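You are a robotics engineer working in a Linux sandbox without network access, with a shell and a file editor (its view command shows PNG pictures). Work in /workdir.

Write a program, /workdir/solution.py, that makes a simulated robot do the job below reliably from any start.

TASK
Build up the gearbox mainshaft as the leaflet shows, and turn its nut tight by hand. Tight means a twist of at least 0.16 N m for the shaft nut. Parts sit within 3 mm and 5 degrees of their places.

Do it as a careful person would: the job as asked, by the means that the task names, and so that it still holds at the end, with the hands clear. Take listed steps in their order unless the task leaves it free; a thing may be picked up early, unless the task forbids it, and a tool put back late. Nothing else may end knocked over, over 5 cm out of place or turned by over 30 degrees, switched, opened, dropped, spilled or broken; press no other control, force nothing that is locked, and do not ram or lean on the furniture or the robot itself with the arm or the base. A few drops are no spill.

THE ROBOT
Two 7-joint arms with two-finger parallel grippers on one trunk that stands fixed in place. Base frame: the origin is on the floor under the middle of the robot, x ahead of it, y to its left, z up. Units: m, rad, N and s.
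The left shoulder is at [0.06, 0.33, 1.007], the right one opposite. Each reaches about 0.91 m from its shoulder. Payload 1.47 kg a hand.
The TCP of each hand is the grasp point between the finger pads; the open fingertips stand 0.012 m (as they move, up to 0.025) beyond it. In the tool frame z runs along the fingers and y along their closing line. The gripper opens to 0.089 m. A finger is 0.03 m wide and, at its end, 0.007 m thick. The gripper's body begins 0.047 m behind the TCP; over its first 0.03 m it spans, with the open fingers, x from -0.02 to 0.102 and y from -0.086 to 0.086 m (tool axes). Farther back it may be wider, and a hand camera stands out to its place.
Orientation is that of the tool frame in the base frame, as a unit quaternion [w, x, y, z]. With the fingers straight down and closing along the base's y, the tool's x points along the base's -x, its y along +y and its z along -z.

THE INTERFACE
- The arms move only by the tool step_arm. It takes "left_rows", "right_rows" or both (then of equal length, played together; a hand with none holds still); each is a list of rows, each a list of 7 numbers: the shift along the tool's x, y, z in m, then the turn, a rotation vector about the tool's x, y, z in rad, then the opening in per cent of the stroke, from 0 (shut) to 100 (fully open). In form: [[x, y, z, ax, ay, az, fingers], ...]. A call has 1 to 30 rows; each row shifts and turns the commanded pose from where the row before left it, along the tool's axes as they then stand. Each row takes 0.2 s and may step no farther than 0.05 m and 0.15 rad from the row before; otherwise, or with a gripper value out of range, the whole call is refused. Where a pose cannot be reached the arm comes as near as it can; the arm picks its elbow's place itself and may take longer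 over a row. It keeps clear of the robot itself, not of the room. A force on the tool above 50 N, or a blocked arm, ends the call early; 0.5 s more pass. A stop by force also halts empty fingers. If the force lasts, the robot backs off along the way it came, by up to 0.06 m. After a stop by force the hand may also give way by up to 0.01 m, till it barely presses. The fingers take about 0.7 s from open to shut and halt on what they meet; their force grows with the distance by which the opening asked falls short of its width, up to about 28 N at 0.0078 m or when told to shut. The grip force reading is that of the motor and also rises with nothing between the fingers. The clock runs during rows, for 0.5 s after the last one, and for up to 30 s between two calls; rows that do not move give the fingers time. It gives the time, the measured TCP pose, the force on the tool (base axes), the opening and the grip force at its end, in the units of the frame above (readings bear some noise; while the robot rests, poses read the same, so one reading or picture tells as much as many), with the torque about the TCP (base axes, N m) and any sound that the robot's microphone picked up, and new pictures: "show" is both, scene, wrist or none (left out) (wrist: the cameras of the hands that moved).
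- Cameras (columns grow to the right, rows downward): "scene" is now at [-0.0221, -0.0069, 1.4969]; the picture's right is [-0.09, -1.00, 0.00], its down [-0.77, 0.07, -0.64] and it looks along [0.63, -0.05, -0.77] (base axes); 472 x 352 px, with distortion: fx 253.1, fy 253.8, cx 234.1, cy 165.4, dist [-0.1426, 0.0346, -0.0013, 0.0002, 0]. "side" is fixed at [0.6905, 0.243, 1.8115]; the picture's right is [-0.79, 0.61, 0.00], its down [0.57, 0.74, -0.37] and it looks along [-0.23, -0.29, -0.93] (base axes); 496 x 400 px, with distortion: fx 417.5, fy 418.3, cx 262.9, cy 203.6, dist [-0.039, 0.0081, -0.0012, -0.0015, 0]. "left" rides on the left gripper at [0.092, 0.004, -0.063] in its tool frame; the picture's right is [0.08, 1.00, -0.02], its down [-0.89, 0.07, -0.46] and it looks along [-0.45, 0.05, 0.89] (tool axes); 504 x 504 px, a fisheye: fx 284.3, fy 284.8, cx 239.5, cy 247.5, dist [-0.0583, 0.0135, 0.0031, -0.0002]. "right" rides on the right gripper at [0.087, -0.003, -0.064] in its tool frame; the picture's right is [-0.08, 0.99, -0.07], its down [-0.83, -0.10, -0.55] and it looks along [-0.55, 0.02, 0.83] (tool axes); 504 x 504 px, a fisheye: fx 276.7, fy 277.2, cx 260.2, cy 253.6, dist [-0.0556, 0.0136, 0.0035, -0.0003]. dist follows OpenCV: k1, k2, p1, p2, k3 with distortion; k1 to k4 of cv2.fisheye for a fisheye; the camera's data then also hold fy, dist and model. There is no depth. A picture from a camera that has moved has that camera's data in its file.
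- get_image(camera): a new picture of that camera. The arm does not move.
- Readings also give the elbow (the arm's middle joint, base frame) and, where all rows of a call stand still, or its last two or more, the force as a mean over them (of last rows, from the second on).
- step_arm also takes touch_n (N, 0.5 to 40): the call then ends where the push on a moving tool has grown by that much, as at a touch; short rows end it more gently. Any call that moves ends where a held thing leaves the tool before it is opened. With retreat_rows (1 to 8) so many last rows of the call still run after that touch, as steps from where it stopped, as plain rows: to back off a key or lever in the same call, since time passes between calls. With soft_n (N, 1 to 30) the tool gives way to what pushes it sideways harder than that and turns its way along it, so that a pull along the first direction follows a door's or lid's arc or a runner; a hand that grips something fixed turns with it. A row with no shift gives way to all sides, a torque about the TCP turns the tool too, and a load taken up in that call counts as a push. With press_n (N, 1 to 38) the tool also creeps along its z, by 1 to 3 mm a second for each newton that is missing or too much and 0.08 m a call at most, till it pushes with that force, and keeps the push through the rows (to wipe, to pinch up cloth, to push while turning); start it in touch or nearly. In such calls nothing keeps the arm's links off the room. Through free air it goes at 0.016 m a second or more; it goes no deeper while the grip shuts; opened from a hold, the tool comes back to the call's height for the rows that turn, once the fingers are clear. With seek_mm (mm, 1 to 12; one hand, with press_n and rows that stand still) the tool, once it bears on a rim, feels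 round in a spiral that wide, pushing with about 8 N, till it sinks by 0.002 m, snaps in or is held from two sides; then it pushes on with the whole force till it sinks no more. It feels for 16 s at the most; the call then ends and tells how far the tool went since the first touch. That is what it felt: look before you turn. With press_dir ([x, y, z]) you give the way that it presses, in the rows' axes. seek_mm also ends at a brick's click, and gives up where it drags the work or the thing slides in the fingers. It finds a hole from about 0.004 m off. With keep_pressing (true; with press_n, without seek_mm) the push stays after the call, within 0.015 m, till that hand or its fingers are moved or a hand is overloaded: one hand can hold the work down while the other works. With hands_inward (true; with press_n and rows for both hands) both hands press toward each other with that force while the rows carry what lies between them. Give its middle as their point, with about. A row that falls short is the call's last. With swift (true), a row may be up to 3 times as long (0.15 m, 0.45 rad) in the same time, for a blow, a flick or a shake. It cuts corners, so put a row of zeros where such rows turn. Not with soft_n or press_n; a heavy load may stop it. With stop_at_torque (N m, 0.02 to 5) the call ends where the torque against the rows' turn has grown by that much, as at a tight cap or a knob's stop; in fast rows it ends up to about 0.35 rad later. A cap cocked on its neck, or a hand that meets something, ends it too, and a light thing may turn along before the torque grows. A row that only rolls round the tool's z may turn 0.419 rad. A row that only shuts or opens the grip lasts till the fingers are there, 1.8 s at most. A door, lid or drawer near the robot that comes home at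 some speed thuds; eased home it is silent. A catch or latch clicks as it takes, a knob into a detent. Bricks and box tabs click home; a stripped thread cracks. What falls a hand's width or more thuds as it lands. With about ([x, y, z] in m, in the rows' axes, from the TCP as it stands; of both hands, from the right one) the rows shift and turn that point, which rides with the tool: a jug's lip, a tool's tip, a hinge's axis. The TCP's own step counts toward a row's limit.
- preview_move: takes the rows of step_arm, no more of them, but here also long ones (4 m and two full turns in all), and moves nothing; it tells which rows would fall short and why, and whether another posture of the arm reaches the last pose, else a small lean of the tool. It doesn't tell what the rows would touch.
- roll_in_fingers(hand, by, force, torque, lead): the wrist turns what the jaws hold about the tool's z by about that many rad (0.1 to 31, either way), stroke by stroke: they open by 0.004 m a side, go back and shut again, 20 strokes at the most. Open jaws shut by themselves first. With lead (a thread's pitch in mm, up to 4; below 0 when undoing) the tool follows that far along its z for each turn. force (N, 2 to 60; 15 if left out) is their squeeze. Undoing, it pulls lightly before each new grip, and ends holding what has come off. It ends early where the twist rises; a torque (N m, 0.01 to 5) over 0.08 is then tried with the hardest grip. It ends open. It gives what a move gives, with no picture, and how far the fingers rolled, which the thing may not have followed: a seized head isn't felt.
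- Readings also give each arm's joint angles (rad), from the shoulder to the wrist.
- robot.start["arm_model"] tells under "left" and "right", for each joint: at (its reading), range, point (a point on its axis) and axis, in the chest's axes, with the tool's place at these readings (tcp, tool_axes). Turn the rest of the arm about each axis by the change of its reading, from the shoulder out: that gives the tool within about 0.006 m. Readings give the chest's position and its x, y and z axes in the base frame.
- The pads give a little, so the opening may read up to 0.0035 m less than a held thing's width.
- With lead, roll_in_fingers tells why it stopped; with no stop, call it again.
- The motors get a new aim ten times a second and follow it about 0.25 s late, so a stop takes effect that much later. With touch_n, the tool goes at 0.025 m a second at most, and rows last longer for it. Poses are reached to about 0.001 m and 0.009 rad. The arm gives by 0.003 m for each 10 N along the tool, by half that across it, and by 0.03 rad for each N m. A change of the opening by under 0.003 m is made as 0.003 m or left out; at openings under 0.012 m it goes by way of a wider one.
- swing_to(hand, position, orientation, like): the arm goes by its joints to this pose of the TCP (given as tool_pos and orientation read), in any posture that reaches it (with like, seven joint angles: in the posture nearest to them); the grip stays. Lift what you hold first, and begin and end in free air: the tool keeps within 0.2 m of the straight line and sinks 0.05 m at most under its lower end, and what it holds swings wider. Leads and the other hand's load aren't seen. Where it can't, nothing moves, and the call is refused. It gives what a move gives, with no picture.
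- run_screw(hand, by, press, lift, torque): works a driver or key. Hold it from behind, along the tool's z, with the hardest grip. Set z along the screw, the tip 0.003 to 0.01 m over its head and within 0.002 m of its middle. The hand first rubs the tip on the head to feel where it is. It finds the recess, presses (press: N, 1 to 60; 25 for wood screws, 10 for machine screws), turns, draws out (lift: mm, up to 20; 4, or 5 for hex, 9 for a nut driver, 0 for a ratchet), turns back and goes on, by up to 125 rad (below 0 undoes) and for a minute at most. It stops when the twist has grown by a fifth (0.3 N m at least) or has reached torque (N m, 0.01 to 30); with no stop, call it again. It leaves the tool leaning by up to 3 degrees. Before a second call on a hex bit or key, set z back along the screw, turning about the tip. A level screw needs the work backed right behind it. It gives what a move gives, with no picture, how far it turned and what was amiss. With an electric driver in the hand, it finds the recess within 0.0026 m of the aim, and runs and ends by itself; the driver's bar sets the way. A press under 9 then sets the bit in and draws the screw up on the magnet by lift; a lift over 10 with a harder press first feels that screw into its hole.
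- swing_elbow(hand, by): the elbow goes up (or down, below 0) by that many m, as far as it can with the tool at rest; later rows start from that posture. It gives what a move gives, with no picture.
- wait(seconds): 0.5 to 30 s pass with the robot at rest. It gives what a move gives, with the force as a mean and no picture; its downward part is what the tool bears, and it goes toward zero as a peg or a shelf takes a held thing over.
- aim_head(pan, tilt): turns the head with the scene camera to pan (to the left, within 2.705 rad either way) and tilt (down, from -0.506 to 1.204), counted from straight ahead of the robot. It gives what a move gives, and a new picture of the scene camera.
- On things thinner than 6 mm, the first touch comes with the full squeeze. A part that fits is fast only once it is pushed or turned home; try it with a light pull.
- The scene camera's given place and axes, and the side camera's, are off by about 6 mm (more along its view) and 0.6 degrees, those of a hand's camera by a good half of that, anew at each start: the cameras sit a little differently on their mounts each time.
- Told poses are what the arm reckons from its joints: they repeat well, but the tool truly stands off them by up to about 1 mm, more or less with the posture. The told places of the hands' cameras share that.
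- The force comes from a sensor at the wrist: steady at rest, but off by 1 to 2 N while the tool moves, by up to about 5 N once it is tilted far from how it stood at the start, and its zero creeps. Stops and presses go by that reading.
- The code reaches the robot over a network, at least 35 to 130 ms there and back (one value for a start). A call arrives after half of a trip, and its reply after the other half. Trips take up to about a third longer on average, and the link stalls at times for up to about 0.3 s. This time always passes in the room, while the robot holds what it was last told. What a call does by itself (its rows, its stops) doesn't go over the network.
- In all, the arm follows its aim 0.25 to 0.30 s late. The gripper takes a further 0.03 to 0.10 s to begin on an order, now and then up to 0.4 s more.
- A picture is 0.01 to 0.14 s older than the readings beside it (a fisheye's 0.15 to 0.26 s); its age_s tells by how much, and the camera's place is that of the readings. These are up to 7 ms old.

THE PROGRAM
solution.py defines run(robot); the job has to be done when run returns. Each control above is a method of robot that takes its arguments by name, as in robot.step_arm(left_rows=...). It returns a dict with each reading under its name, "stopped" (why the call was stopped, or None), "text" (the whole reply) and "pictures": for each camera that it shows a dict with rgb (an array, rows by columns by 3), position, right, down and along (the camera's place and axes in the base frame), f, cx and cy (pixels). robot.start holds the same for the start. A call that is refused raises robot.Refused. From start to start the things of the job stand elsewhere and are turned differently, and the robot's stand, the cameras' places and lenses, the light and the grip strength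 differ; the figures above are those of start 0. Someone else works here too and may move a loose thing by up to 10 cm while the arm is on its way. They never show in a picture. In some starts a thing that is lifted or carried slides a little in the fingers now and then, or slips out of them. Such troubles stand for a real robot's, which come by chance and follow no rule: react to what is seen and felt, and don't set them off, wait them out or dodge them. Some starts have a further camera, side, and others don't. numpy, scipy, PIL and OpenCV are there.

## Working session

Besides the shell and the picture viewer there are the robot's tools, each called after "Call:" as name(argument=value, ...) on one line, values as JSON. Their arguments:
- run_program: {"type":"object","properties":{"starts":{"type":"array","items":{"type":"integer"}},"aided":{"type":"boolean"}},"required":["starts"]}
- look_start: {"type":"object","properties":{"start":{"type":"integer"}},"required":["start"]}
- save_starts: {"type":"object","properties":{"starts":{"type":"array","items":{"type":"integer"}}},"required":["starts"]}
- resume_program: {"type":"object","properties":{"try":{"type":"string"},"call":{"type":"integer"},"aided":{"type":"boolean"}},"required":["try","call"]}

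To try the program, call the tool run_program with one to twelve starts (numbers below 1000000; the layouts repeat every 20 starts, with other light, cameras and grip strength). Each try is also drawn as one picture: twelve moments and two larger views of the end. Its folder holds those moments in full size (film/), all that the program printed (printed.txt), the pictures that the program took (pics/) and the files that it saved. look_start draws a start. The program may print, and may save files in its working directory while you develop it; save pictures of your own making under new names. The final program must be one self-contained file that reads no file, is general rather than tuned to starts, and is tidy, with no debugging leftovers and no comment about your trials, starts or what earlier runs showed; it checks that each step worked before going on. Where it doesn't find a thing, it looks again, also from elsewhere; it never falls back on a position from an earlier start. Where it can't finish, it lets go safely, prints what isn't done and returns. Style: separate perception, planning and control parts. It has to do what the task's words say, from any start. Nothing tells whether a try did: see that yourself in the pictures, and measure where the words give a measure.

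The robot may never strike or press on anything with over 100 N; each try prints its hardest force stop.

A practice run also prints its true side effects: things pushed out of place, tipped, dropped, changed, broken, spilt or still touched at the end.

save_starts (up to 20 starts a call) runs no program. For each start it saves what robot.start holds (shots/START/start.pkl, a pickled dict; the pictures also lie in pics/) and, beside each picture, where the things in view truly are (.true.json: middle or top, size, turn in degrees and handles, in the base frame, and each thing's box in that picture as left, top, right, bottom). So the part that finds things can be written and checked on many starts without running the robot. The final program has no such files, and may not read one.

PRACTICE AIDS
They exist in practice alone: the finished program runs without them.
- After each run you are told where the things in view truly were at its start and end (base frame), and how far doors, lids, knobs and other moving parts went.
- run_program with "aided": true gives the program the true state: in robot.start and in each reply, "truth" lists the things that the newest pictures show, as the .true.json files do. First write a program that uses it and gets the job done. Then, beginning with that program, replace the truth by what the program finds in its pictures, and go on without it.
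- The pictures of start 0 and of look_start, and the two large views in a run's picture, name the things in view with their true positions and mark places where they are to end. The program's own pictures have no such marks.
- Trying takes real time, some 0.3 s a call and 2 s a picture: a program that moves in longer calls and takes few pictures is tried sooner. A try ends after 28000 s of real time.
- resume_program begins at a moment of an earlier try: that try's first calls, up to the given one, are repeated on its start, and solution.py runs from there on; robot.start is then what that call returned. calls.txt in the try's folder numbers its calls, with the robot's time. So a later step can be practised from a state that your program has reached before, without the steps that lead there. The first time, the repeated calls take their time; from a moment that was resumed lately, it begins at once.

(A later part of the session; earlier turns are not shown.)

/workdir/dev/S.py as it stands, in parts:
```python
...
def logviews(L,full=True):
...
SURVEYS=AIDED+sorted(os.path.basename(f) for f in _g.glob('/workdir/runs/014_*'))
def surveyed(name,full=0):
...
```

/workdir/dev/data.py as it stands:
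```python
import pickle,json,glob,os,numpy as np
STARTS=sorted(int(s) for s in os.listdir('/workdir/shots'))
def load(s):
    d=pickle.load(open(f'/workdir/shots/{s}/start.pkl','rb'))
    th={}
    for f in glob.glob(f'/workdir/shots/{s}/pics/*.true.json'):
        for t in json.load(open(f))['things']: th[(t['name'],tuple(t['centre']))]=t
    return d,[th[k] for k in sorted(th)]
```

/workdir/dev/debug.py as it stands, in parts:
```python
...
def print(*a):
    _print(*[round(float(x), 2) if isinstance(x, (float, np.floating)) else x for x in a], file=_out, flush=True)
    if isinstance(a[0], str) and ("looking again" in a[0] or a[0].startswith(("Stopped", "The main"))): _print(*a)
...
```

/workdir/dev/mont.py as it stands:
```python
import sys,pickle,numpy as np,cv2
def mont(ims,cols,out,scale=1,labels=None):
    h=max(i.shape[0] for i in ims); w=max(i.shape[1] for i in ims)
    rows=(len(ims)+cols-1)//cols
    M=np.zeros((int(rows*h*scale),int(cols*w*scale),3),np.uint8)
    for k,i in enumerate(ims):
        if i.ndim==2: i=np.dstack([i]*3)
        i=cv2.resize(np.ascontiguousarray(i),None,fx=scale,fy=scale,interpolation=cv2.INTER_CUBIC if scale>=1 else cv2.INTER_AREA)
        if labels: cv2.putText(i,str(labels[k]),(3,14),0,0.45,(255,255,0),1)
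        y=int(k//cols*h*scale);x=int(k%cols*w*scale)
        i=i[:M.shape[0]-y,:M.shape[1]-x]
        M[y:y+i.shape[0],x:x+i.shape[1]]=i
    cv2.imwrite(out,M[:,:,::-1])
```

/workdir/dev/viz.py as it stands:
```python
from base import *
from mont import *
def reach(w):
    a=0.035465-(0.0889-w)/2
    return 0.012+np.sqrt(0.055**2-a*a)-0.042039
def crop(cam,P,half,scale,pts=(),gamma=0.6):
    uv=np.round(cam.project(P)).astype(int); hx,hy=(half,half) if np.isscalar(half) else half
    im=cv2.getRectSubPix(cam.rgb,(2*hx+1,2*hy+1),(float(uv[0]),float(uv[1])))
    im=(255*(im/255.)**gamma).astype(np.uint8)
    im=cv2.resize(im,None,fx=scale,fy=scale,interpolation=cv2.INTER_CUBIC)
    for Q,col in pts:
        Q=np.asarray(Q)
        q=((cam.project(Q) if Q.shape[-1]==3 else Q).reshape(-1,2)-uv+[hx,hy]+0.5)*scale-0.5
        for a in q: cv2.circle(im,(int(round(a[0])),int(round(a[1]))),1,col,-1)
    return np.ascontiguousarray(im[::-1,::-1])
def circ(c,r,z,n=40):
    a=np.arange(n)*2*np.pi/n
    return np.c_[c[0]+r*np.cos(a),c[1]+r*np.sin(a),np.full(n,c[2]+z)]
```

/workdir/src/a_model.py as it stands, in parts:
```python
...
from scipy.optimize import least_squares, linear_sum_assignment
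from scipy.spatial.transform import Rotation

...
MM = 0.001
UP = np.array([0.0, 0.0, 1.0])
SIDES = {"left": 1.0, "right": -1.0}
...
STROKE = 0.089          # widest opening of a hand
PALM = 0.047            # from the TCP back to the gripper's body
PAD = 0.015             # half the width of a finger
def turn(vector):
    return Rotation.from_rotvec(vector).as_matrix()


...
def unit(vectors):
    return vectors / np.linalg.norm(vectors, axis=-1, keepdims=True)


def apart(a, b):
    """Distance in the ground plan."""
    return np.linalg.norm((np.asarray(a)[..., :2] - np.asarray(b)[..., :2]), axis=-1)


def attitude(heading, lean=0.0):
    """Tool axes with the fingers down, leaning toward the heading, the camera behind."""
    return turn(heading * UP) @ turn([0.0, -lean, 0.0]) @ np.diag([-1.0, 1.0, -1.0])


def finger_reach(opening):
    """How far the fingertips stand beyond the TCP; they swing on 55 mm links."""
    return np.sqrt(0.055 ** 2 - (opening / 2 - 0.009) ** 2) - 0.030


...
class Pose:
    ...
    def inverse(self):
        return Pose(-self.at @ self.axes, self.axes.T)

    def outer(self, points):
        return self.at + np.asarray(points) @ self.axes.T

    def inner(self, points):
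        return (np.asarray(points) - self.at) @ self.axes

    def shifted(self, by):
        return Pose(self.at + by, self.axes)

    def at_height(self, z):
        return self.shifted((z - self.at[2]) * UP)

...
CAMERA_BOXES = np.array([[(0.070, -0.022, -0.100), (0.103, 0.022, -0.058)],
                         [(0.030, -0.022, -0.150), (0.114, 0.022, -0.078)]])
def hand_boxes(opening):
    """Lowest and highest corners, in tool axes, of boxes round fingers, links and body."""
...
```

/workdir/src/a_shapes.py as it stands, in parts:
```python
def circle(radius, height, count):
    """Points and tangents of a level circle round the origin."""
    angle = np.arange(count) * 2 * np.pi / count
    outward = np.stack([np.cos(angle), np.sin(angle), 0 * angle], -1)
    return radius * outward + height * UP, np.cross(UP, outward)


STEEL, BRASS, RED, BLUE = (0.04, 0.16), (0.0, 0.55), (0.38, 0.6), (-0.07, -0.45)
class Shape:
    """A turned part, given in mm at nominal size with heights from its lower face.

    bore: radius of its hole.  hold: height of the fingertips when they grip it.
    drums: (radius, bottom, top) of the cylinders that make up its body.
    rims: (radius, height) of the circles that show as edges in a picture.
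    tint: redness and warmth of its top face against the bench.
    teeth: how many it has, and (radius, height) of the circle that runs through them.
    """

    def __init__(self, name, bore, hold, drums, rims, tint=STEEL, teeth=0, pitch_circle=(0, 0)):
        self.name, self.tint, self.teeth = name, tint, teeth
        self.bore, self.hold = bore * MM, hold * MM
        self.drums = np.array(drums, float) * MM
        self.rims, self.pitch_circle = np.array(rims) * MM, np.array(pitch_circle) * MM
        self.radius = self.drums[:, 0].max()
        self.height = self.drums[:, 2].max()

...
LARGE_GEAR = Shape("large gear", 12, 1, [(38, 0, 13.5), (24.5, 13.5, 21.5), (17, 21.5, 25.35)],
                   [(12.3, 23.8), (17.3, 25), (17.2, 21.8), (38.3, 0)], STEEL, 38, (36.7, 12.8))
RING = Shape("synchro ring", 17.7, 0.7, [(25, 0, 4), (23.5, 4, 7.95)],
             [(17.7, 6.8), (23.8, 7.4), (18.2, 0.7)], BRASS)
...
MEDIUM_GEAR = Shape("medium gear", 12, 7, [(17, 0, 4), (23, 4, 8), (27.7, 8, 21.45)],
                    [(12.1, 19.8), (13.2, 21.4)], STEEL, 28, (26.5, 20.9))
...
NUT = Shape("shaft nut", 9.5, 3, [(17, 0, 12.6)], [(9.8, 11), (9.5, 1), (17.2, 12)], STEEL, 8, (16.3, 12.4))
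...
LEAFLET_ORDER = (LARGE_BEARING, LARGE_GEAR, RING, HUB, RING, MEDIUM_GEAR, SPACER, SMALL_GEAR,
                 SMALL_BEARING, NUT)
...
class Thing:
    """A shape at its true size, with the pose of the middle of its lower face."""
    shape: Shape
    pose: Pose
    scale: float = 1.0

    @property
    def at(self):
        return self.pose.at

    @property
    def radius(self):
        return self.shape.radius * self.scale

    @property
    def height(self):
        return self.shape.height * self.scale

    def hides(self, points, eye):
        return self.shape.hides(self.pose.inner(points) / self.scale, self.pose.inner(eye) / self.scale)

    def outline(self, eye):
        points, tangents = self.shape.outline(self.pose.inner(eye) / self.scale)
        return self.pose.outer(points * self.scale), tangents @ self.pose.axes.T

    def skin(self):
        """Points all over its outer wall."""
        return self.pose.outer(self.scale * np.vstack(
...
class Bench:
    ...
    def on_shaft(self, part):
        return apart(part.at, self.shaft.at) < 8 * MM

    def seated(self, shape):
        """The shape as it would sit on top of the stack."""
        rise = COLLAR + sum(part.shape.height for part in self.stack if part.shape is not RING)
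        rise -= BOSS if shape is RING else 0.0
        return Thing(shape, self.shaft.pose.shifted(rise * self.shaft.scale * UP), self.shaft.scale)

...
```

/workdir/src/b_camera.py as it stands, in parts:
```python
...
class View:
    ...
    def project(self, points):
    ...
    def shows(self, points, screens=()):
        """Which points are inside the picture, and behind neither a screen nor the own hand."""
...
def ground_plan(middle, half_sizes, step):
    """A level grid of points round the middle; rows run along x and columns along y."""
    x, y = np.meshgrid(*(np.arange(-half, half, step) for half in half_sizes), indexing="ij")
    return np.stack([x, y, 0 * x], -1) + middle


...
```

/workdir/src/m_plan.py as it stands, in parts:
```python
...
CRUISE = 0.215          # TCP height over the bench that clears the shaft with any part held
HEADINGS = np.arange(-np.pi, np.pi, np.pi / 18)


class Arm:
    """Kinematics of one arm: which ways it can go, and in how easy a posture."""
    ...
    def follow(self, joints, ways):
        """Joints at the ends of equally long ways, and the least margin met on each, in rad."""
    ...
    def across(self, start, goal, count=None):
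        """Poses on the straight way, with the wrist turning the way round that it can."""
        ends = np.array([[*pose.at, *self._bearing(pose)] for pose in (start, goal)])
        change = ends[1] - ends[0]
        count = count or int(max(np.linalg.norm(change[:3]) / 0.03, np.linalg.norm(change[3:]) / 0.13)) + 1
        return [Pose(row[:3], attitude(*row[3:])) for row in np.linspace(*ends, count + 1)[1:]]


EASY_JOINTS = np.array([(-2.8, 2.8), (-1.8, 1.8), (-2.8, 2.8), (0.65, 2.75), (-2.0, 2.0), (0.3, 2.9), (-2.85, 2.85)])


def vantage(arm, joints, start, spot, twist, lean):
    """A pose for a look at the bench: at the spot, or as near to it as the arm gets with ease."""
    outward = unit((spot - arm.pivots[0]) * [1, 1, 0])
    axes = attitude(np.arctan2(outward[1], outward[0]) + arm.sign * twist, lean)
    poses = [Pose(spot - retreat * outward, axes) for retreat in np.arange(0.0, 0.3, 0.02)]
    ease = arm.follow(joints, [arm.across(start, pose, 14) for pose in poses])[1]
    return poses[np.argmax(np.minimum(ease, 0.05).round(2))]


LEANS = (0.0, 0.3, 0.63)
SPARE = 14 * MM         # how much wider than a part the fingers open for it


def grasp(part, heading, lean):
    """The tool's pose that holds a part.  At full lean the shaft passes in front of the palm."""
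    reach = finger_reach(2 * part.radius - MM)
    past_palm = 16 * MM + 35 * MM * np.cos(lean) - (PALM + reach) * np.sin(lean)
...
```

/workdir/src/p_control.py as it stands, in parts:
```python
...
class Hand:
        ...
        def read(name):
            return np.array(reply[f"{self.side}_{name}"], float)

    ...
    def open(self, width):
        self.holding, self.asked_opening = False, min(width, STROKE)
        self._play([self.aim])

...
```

View /workdir/m.png

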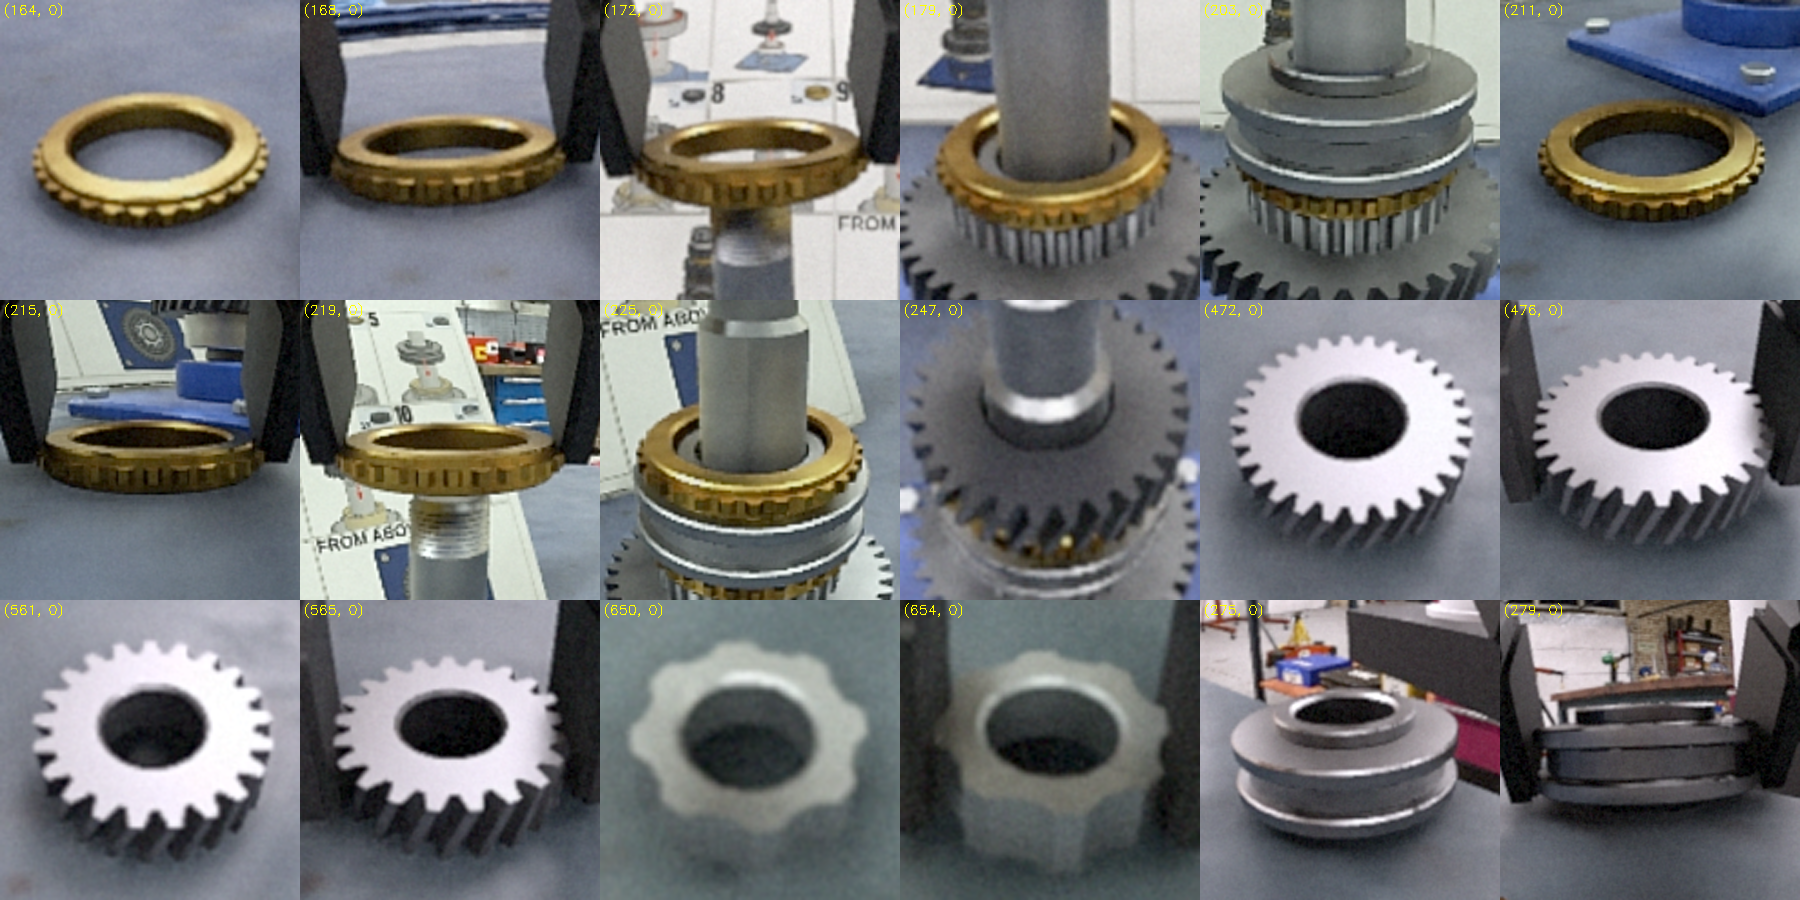

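```bash
cd /workdir/dev && cat > t32.py <<'E'
from S import *
C=[]
for name in ['016_start114','016_start119','016_start112','016_start108','016_start113','013_start16','013_start15','013_start6']:
    L,VV,vs,b=surveyed(name);V=logviews(L,0)
    G=b.leaflet.reshape(-1,40,3);o=G[0,-1];ex=G[0,0]-o;ey=unit(G[-1,-1]-o)*np.linalg.norm(ex)
    for k,(u,w) in enumerate(((0.69,0.555),(0.125,0.34),(0.4,0.12))):
        s=np.linspace(-0.11,0.11,440);P=o+(u+s)[None,:,None]*ex+(w-s)[:,None,None]*ey
        Q=P[::40,::40]
        sc=[(v.shows(Q,[b.shaft]).mean()>0.93)*cv2.contourArea(v.project(P[[0,0,-1,-1],[0,-1,-1,0]]).astype(np.float32))*(not v.shut) for v in V]
        v=V[np.argmax(sc)];C.append((k,max(sc)**.5,cv2.remap(v.rgb,v.project(P).astype(np.float32),None,cv2.INTER_LANCZOS4)))
ims=[c for k in range(3) for c in sorted([c for c in C if c[0]==k],key=lambda c:-c[1])[:4]]
mont([c[2] for c in ims],4,'/workdir/m.png',labels=[int(c[1]) for c in ims])
E
python t32.py
```

```text
(no output)
```

View /workdir/m.png

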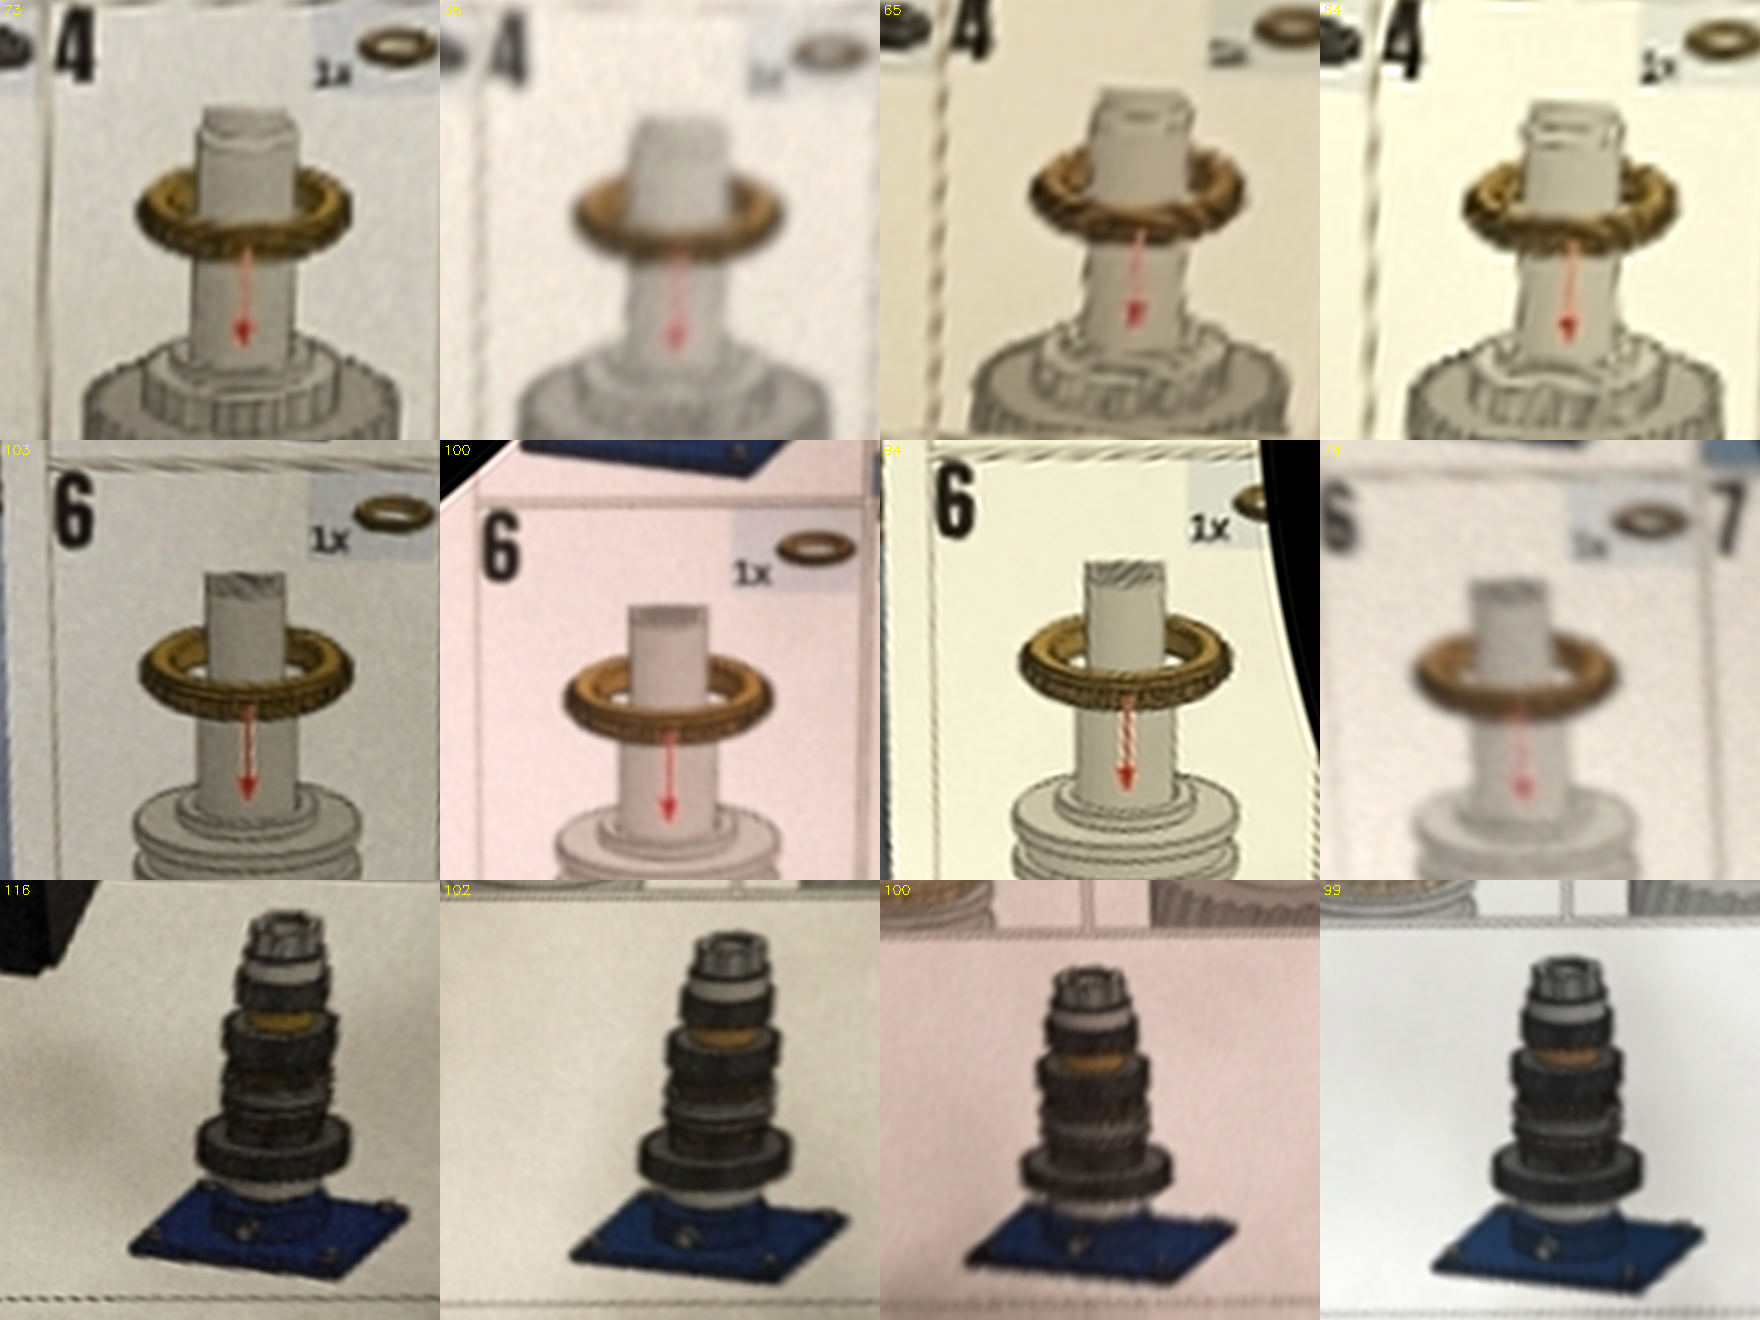

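```bash
cd /workdir && python - <<'E'
p='src/m_plan.py';s=open(p).read()
s=s[:s.index('LEANS = ')]+'''def poke(part, heading, lean, opening, offset):
    """The tool's pose with the fingers' lowest corner at an offset (ahead, left, up) from a part."""
    axes = attitude(heading, lean)
    return Pose(part + turn(heading * UP) @ offset - axes @ [np.copysign(PAD, lean), 0.0, finger_reach(opening)], axes)


def grasp(part, heading, lean):
    """The tool's pose that holds a part.  At full lean the shaft passes in front of the palm."""
    past_palm = 16 * MM + 35 * MM * np.cos(lean) - (PALM + finger_reach(2 * part.radius - MM)) * np.sin(lean)
    ahead = np.interp(lean, LEANS, [PAD, min(0.6 * part.height, 9 * MM), max(past_palm, 2 * MM)])
    return poke(part.at, heading, lean, 2 * part.radius - MM, [-ahead, 0.0, part.shape.hold])


def hook(part, heading, lean):
    """The tool's pose with a corner of the shut fingers in the mouth of a part's bore."""
    return poke(part.pose.outer(part.height * UP), heading, lean, 0.0, -3 * MM * UP)


def setting(held, spot, heading, lean):
    """The tool's pose that stands a held part, at whatever tilt it then has, on a spot."""
    tool = Pose(np.zeros(3), attitude(heading, lean))
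    part = held.moved(tool)
    return tool.shifted(spot - [*part.at[:2], part.lowest])


def clearance(tool, opening, obstacles):
    """Least distance between the hand and any of the points, counted up to 20 mm."""
    boxes = np.vstack([hand_boxes(min(opening, STROKE)), CAMERA_BOXES])
    points = tool.inner(obstacles)
    points = points[((points > boxes.min((0, 1)) - 20 * MM) & (points < boxes.max((0, 1)) + 20 * MM)).all(1), None]
    outside = np.maximum(np.maximum(boxes[:, 0] - points, points - boxes[:, 1]), 0.0)
    return np.linalg.norm(outside, axis=-1).min(initial=20 * MM)


@dataclass(frozen=True)
class Stance:
    """A way for a hand to stand at a place, with its pose and joints straight above."""
    heading: float
    lean: float
    tool: Pose
    above: Pose
    joints: np.ndarray
    cost: float


@dataclass(frozen=True)
class Carry:
    """How one hand brings a part to its target: held, or dragged over the bench."""
    side: str
    pick: Stance
    put: Stance
    target: Thing
    cost: float
    dragged: bool = False


def strain(ease):
    return max(0.0, 1 - ease / 0.15)


def easy_stances(arm, pose_for, lean, opening, obstacles, cruise):
    """The best few stances among pose_for(heading, lean): roomy, near and easy on the joints."""
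    tools = [pose_for(heading, lean) for heading in HEADINGS]
    options = [(heading, tool, tool.at_height(cruise), room) for heading, tool in zip(HEADINGS, tools)
               if (room := clearance(tool, opening, obstacles)) > 2.5 * MM]
    if not options:
        return []
    joints, ease = arm.follow(arm.home_joints, [arm.across(arm.home, above, 14) for _, _, above, _ in options])
    ease = np.minimum(ease, arm.follow(joints, [arm.across(above, tool, 4) for _, tool, above, _ in options])[1])
    stances = [Stance(heading, lean, tool, above, angles,
                      max(0.0, 1 - room / (10 * MM)) + strain(margin) + 0.05 * abs(angles[6] - arm.home_joints[6])
                      + max(0.0, apart(tool.at, arm.pivots[0]) - 0.55))
               for (heading, tool, above, room), angles, margin in zip(options, joints, ease) if margin > 0]
    return sorted(stances, key=lambda stance: stance.cost)[:8]


def join_stances(arm, pairs, target):
    """The carries between those pairs of stances that the arm can go."""
    if not pairs:
        return []
    ways = [arm.across(pick.above, put.above, 14) + arm.across(put.above, put.tool, 4) for pick, put in pairs]
    joints, ease = arm.follow([pick.joints for pick, _ in pairs], ways)
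    return [Carry(arm.side, pick, put, target,
                  abs(pick.lean) + pick.cost + put.cost + strain(margin) + 0.1 * abs(angles[6] - pick.joints[6]))
            for (pick, put), angles, margin in zip(pairs, joints, ease) if margin > 0]


def cheapest(carries):
    return min(carries, key=lambda carry: carry.cost, default=None)


def plan_carry(arms, bench, part, target, topple=False):
    """The best way to bring a part to its target in one grip; None if there is none.

    With topple it arrives on its edge, tilted so far that it falls onto its other face.
    """
    onto_shaft = bench.on_shaft(target)
    opening, cruise = 2 * part.radius + SPARE, bench.height + CRUISE
    obstacles = bench.obstacles(without=part)
    beneath = (apart(obstacles, target.at) < 45 * MM) & (obstacles[:, 2] < target.at[2] + 5 * MM) & onto_shaft
    leans = LEANS[-1:] if topple else LEANS[:1] if onto_shaft and part.shape is NUT else LEANS
    carries = []
    for lean, arm in itertools.product(leans, arms):
        if any(carry.cost < lean for carry in carries):
            break
        held = part.moved(grasp(part, 0.0, lean).inverse())
        puts = easy_stances(arm, functools.partial(setting, held, target.at), TOPPLE if topple else lean,
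                            opening, obstacles[~beneath], cruise)
        if bench.on_shaft(part):
            carries += join_stances(arm, list(zip(puts, puts)), target)
        elif puts:
            picks = easy_stances(arm, functools.partial(grasp, part), lean, opening, obstacles, cruise)
            carries += join_stances(arm, list(itertools.product(picks, puts)), target)
    return cheapest(carries)


def free_spots(bench, part):
    """Places on the bench where the part could lie, the roomiest and most central first."""
    spots = bench.plate.outer(ground_plan([-0.04, 0.0, 0.0], (0.075, 0.33), 0.03).reshape(-1, 3))
    room = bench.room(spots, part)
    order = np.argsort(0.1 * abs(spots[:, 1]) - np.minimum(room, 0.06))
    return [Thing(part.shape, Pose(spots[i]), part.scale) for i in order if room[i] > 15 * MM]


def plan_drag(arms, bench, part):
    """The best way to draw a part by its bore to where it has more room."""
    start = part.pose.at_height(bench.height).at
    shifts = np.linspace(0.2, 1.0, 5)[:, None] * circle(DRAG, 0.0, 24)[0][:, None]
    room = np.minimum(bench.room(start + shifts, part), 30 * MM)
    inside = bench.plate.inner(start + shifts[:, -1])[:, 0] > -0.16
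    for way in sorted(np.flatnonzero(inside), key=lambda way: -room[way].mean() - room[way].min())[:4]:
        swept = (bench.obstacles(without=part) - np.linspace(0, shifts[way, -1], 4)[:, None]).reshape(-1, 3)
        target = Thing(part.shape, Pose(start + shifts[way, -1]), part.scale)
        drags = [Carry(arm.side, stance, stance, target, 5 + stance.cost, dragged=True)
                 for arm, lean in itertools.product(arms, (0.55, -0.55))
                 for stance in easy_stances(arm, functools.partial(hook, part), lean, 0.0, swept, bench.height + CRUISE)]
        if drags:
            return cheapest(drags)
    return None


def plan_step(arms, bench, part):
    """The part's next move: to the shaft, onto its right face, or to a better place for these."""
    def direct(bench, part):
        if part.shape is part.shape.upright:
            return plan_carry(arms, bench, part, bench.seated(part.shape))
        return next(filter(None, (plan_carry(arms, bench, part, spot, topple=True)
                                  for spot in free_spots(bench, part)[:12:2])), None)

    def relay():
        rest = replace(bench, loose=[other for other in bench.loose if other is not part])
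        for spot in free_spots(bench, part)[:24:2]:
            carry = plan_carry(arms, bench, part, spot)
            if carry and direct(rest, spot):
                return replace(carry, cost=carry.cost + 2)
        return None

    if bench.on_shaft(part):
        return direct(bench, part)
    return part.tilt < 0.1 and (direct(bench, part) or relay()) or plan_drag(arms, bench, part)


'''
s=s.replace("def poke(part,","def poke(place,").replace("Pose(part + turn","Pose(place + turn").replace("up) from a part.","up) from a place.")
e=s[s.index('EASY_JOINTS = np'):s.index('def vantage')];s=s.replace(e,'')
s=s.replace('''HEADINGS = np.arange(-np.pi, np.pi, np.pi / 18)
''','''SPARE = 14 * MM         # how much wider than a part the fingers open for it
DRAG = 60 * MM          # how far a part is drawn out of a tight place
HEADINGS = np.arange(-np.pi, np.pi, np.pi / 18)
LEANS = (0.0, 0.3, 0.63)
TOPPLE = -1.3           # the lean that tips a part, taken at full lean, past its edge
'''+e.strip()+'\n')
open(p,'w').write(s)

p='src/a_shapes.py';s=open(p).read()
s=s.replace('''teeth=0, pitch_circle=(0, 0)):
        self.name, self.tint, self.teeth = name, tint, teeth
''','''teeth=0, pitch_circle=(0, 0), upright=None):
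        self.name, self.tint, self.teeth, self.upright = name, tint, teeth, upright or self
''').replace('''that runs through them.
''','''that runs through them.
    upright: for a part that lies on its wrong face, its shape the right way up.
''')
s=s.replace('''SHAFT = ''','''UPTURNED = (
    Shape("large gear", 12, 10, [(17, 0, 3.85), (24.5, 3.85, 11.85), (38, 11.85, 25.35)],
          [(12.1, 23.7), (13.2, 25.3)], STEEL, 38, (36.7, 24.8), upright=LARGE_GEAR),
    Shape("medium gear", 12, 1, [(27.7, 0, 13.45), (23, 13.45, 17.45), (17, 17.45, 21.45)],
          [(12.3, 19.9), (17.3, 21.1), (17.2, 17.9)], STEEL, 28, (26.5, 12.9), upright=MEDIUM_GEAR),
    Shape("synchro ring", 17.7, 0.7, [(23.5, 0, 4), (25, 4, 7.95)],
          [(17.7, 6.8), (18.2, 0.7)], BRASS, 30, (24.4, 7.5), upright=RING))
SHAFT = ''')
s=s.replace('''    def hides(self, points, eye):
''','''    @property
    def tilt(self):
        return np.arccos(np.clip(self.pose.axes[2, 2], -1.0, 1.0))

    @property
    def lowest(self):
        drums = self.shape.drums * self.scale
        return self.at[2] + (drums[:, 1:] * np.cos(self.tilt) - drums[:, :1] * np.sin(self.tilt)).min()

    def moved(self, by):
        return replace(self, pose=by @ self.pose)

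    def hides(self, points, eye):
''')
s=s.rstrip('\n')+'''

    def room(self, spots, part):
        """How far the part would stay from all else if it lay at each of the spots."""
        return KDTree(self.obstacles(without=part)[:, :2]).query(spots[..., :2])[0] - part.radius


'''
open(p,'w').write(s)
p='src/a_model.py';s=open(p).read();open(p,'w').write(s.replace("from scipy.spatial.tr","from scipy.spatial import KDTree\nfrom scipy.spatial.tr"))
E
cat dev/t16.py; cd dev; cat > t33.py <<'E'
from S import *
for name in SURVEYS:
    L,VV,vs,b=surveyed(name);arms=[Arm(L[0][2],s) for s in SIDES];o=[];t=time.time()
    for shape in LEAFLET_ORDER:
        p=[p for p in b.loose if p.shape is shape][0]
        f=lambda c:'NONE' if not c else c.side[0]+('D' if c.dragged else 'T%.1f>%.1f'%(c.pick.heading,c.put.heading) if c.put.lean==TOPPLE else '' if b.on_shaft(c.target) else 'R')
        x=f(plan_step(arms,b,p));b.loose.remove(p)
        if not plan_drag(arms,b,p): x+='(nodrag)'
        for u in UPTURNED:
            if u.upright is shape: x+='/'+f(plan_step(arms,b,replace(p,shape=u)))
        b.stack.append(b.seated(shape));o.append(x)
    print(name[9:],round(time.time()-t),*o)
E
time python t33.py
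```

```text
from S import *
st=pickle.load(open('stands.pkl','rb'))
for s in range(20):
    d,T=load(s);P=things(T);x,y,yaw=st[s];z=P[0].at[2]
    pl=Pose(np.array([x,y,z]),turn(yaw*UP));b=Bench(pl,find_leaflet(startviews(d),pl),Thing(SHAFT,Pose(pl.at),P[0].scale),P)
    arms=[Arm(d,s_) for s_ in SIDES];out=[];t=time.time()
    for sh in LEAFLET_ORDER:
        p=[p for p in b.loose if p.shape is sh][0]
        c=plan_step(arms,b,p)
        out.append('NONE%s'%pl.inner(p.at) if c is None else '%s%s%d:%.1f'%('*' if c.target.at[2]<z+.01 else '',c.side[0],c.lean*10,c.cost-c.lean))
        b.loose.remove(p);b.stack.append(b.seated(sh))
    print(s,pl.inner(b.leaflet[[0,39]])[:,:2].ravel().round(3)*1e3,' '.join(out),round(time.time()-t,1))
2 5 l l/lT0.9>0.7 l/lT0.5>0.7 r l/lT2.4>0.7 l/lT1.9>0.7 r l l r
0 5 l r/rT-0.5>-1.0 r/lT-0.5>1.6 r r/rR r/rT-1.6>-1.6 r r r lR
4 11 l l/rT-0.7>-1.0 l/rT-0.7>-1.4 l l/lD l/lR l l l l
6 6 l r/rT-0.2>-1.2 r/rT-0.7>-1.6 lR l/lR l/rT-0.3>-1.0 r l l l
15 6 r r/lT1.2>1.2 r/rT-0.9>-1.0 r l/lT0.2>1.4 l/lT0.3>0.9 r r r lR
16 6 r r/lT-2.3>1.0 r/lT-2.3>1.4 r r/rR r/lT-0.0>0.7 l r r r
18 14 l r/rT2.3>-1.0 l/rT-0.7>-1.4 l l/lD l/lT1.0>0.9 l l r r
101 7 l l/lT1.9>0.9 rR/rR l l/lR r/rT-0.3>-1.2 l l r l
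103 5 l l/rT-0.5>-1.6 l/rT0.2>-0.9 lR r/rT-0.5>-1.2 r/rT-0.5>-1.2 r l l l
105 6 l r/lT0.7>0.7 r/lT-0.7>0.9 l r/rR r/lT-2.4>0.7 l l r r
107 15 r l/lR l/lD r l/lR l/lR r r l l
108 4 l l/rT-0.0>-1.2 r/rT-0.7>-0.9 l r/rT-0.3>-0.9 l/rT-0.7>-1.0 l r r r
109 5 l l/rT2.8>-0.5 r/lT2.1>0.3 r l/lT0.9>0.5 r/lT-0.3>0.5 r r r l
110 6 l r/lT-2.8>0.5 r/rR r l/lT0.7>0.9 r/lT-2.1>0.7 r r l r
111 6 r r/rT-2.6>-1.2 r/lR r l/lT0.9>0.7 l/lT2.1>0.7 l r r r
112 5 r r/rT-1.7>-0.7 r/rT1.9>-0.7 r l/lT-1.7>0.3 r/lT-1.7>0.5 r l r r
113 5 l r/lT-2.6>1.4 r/lT0.3>1.4 r l/lT1.2>0.9 l/lT0.5>0.9 r r r l
114 4 r r/rT-1.6>-0.7 r/lT-2.1>1.2 r l/lT0.9>1.2 l/lT0.2>1.2 r l r r
117 6 r r/rT-0.5>-1.2 r/lT-0.0>1.6 r rR/rR l/lT0.3>1.0 r r l r
real	2m14.735s
user	2m14.155s
sys	0m0.767s
```

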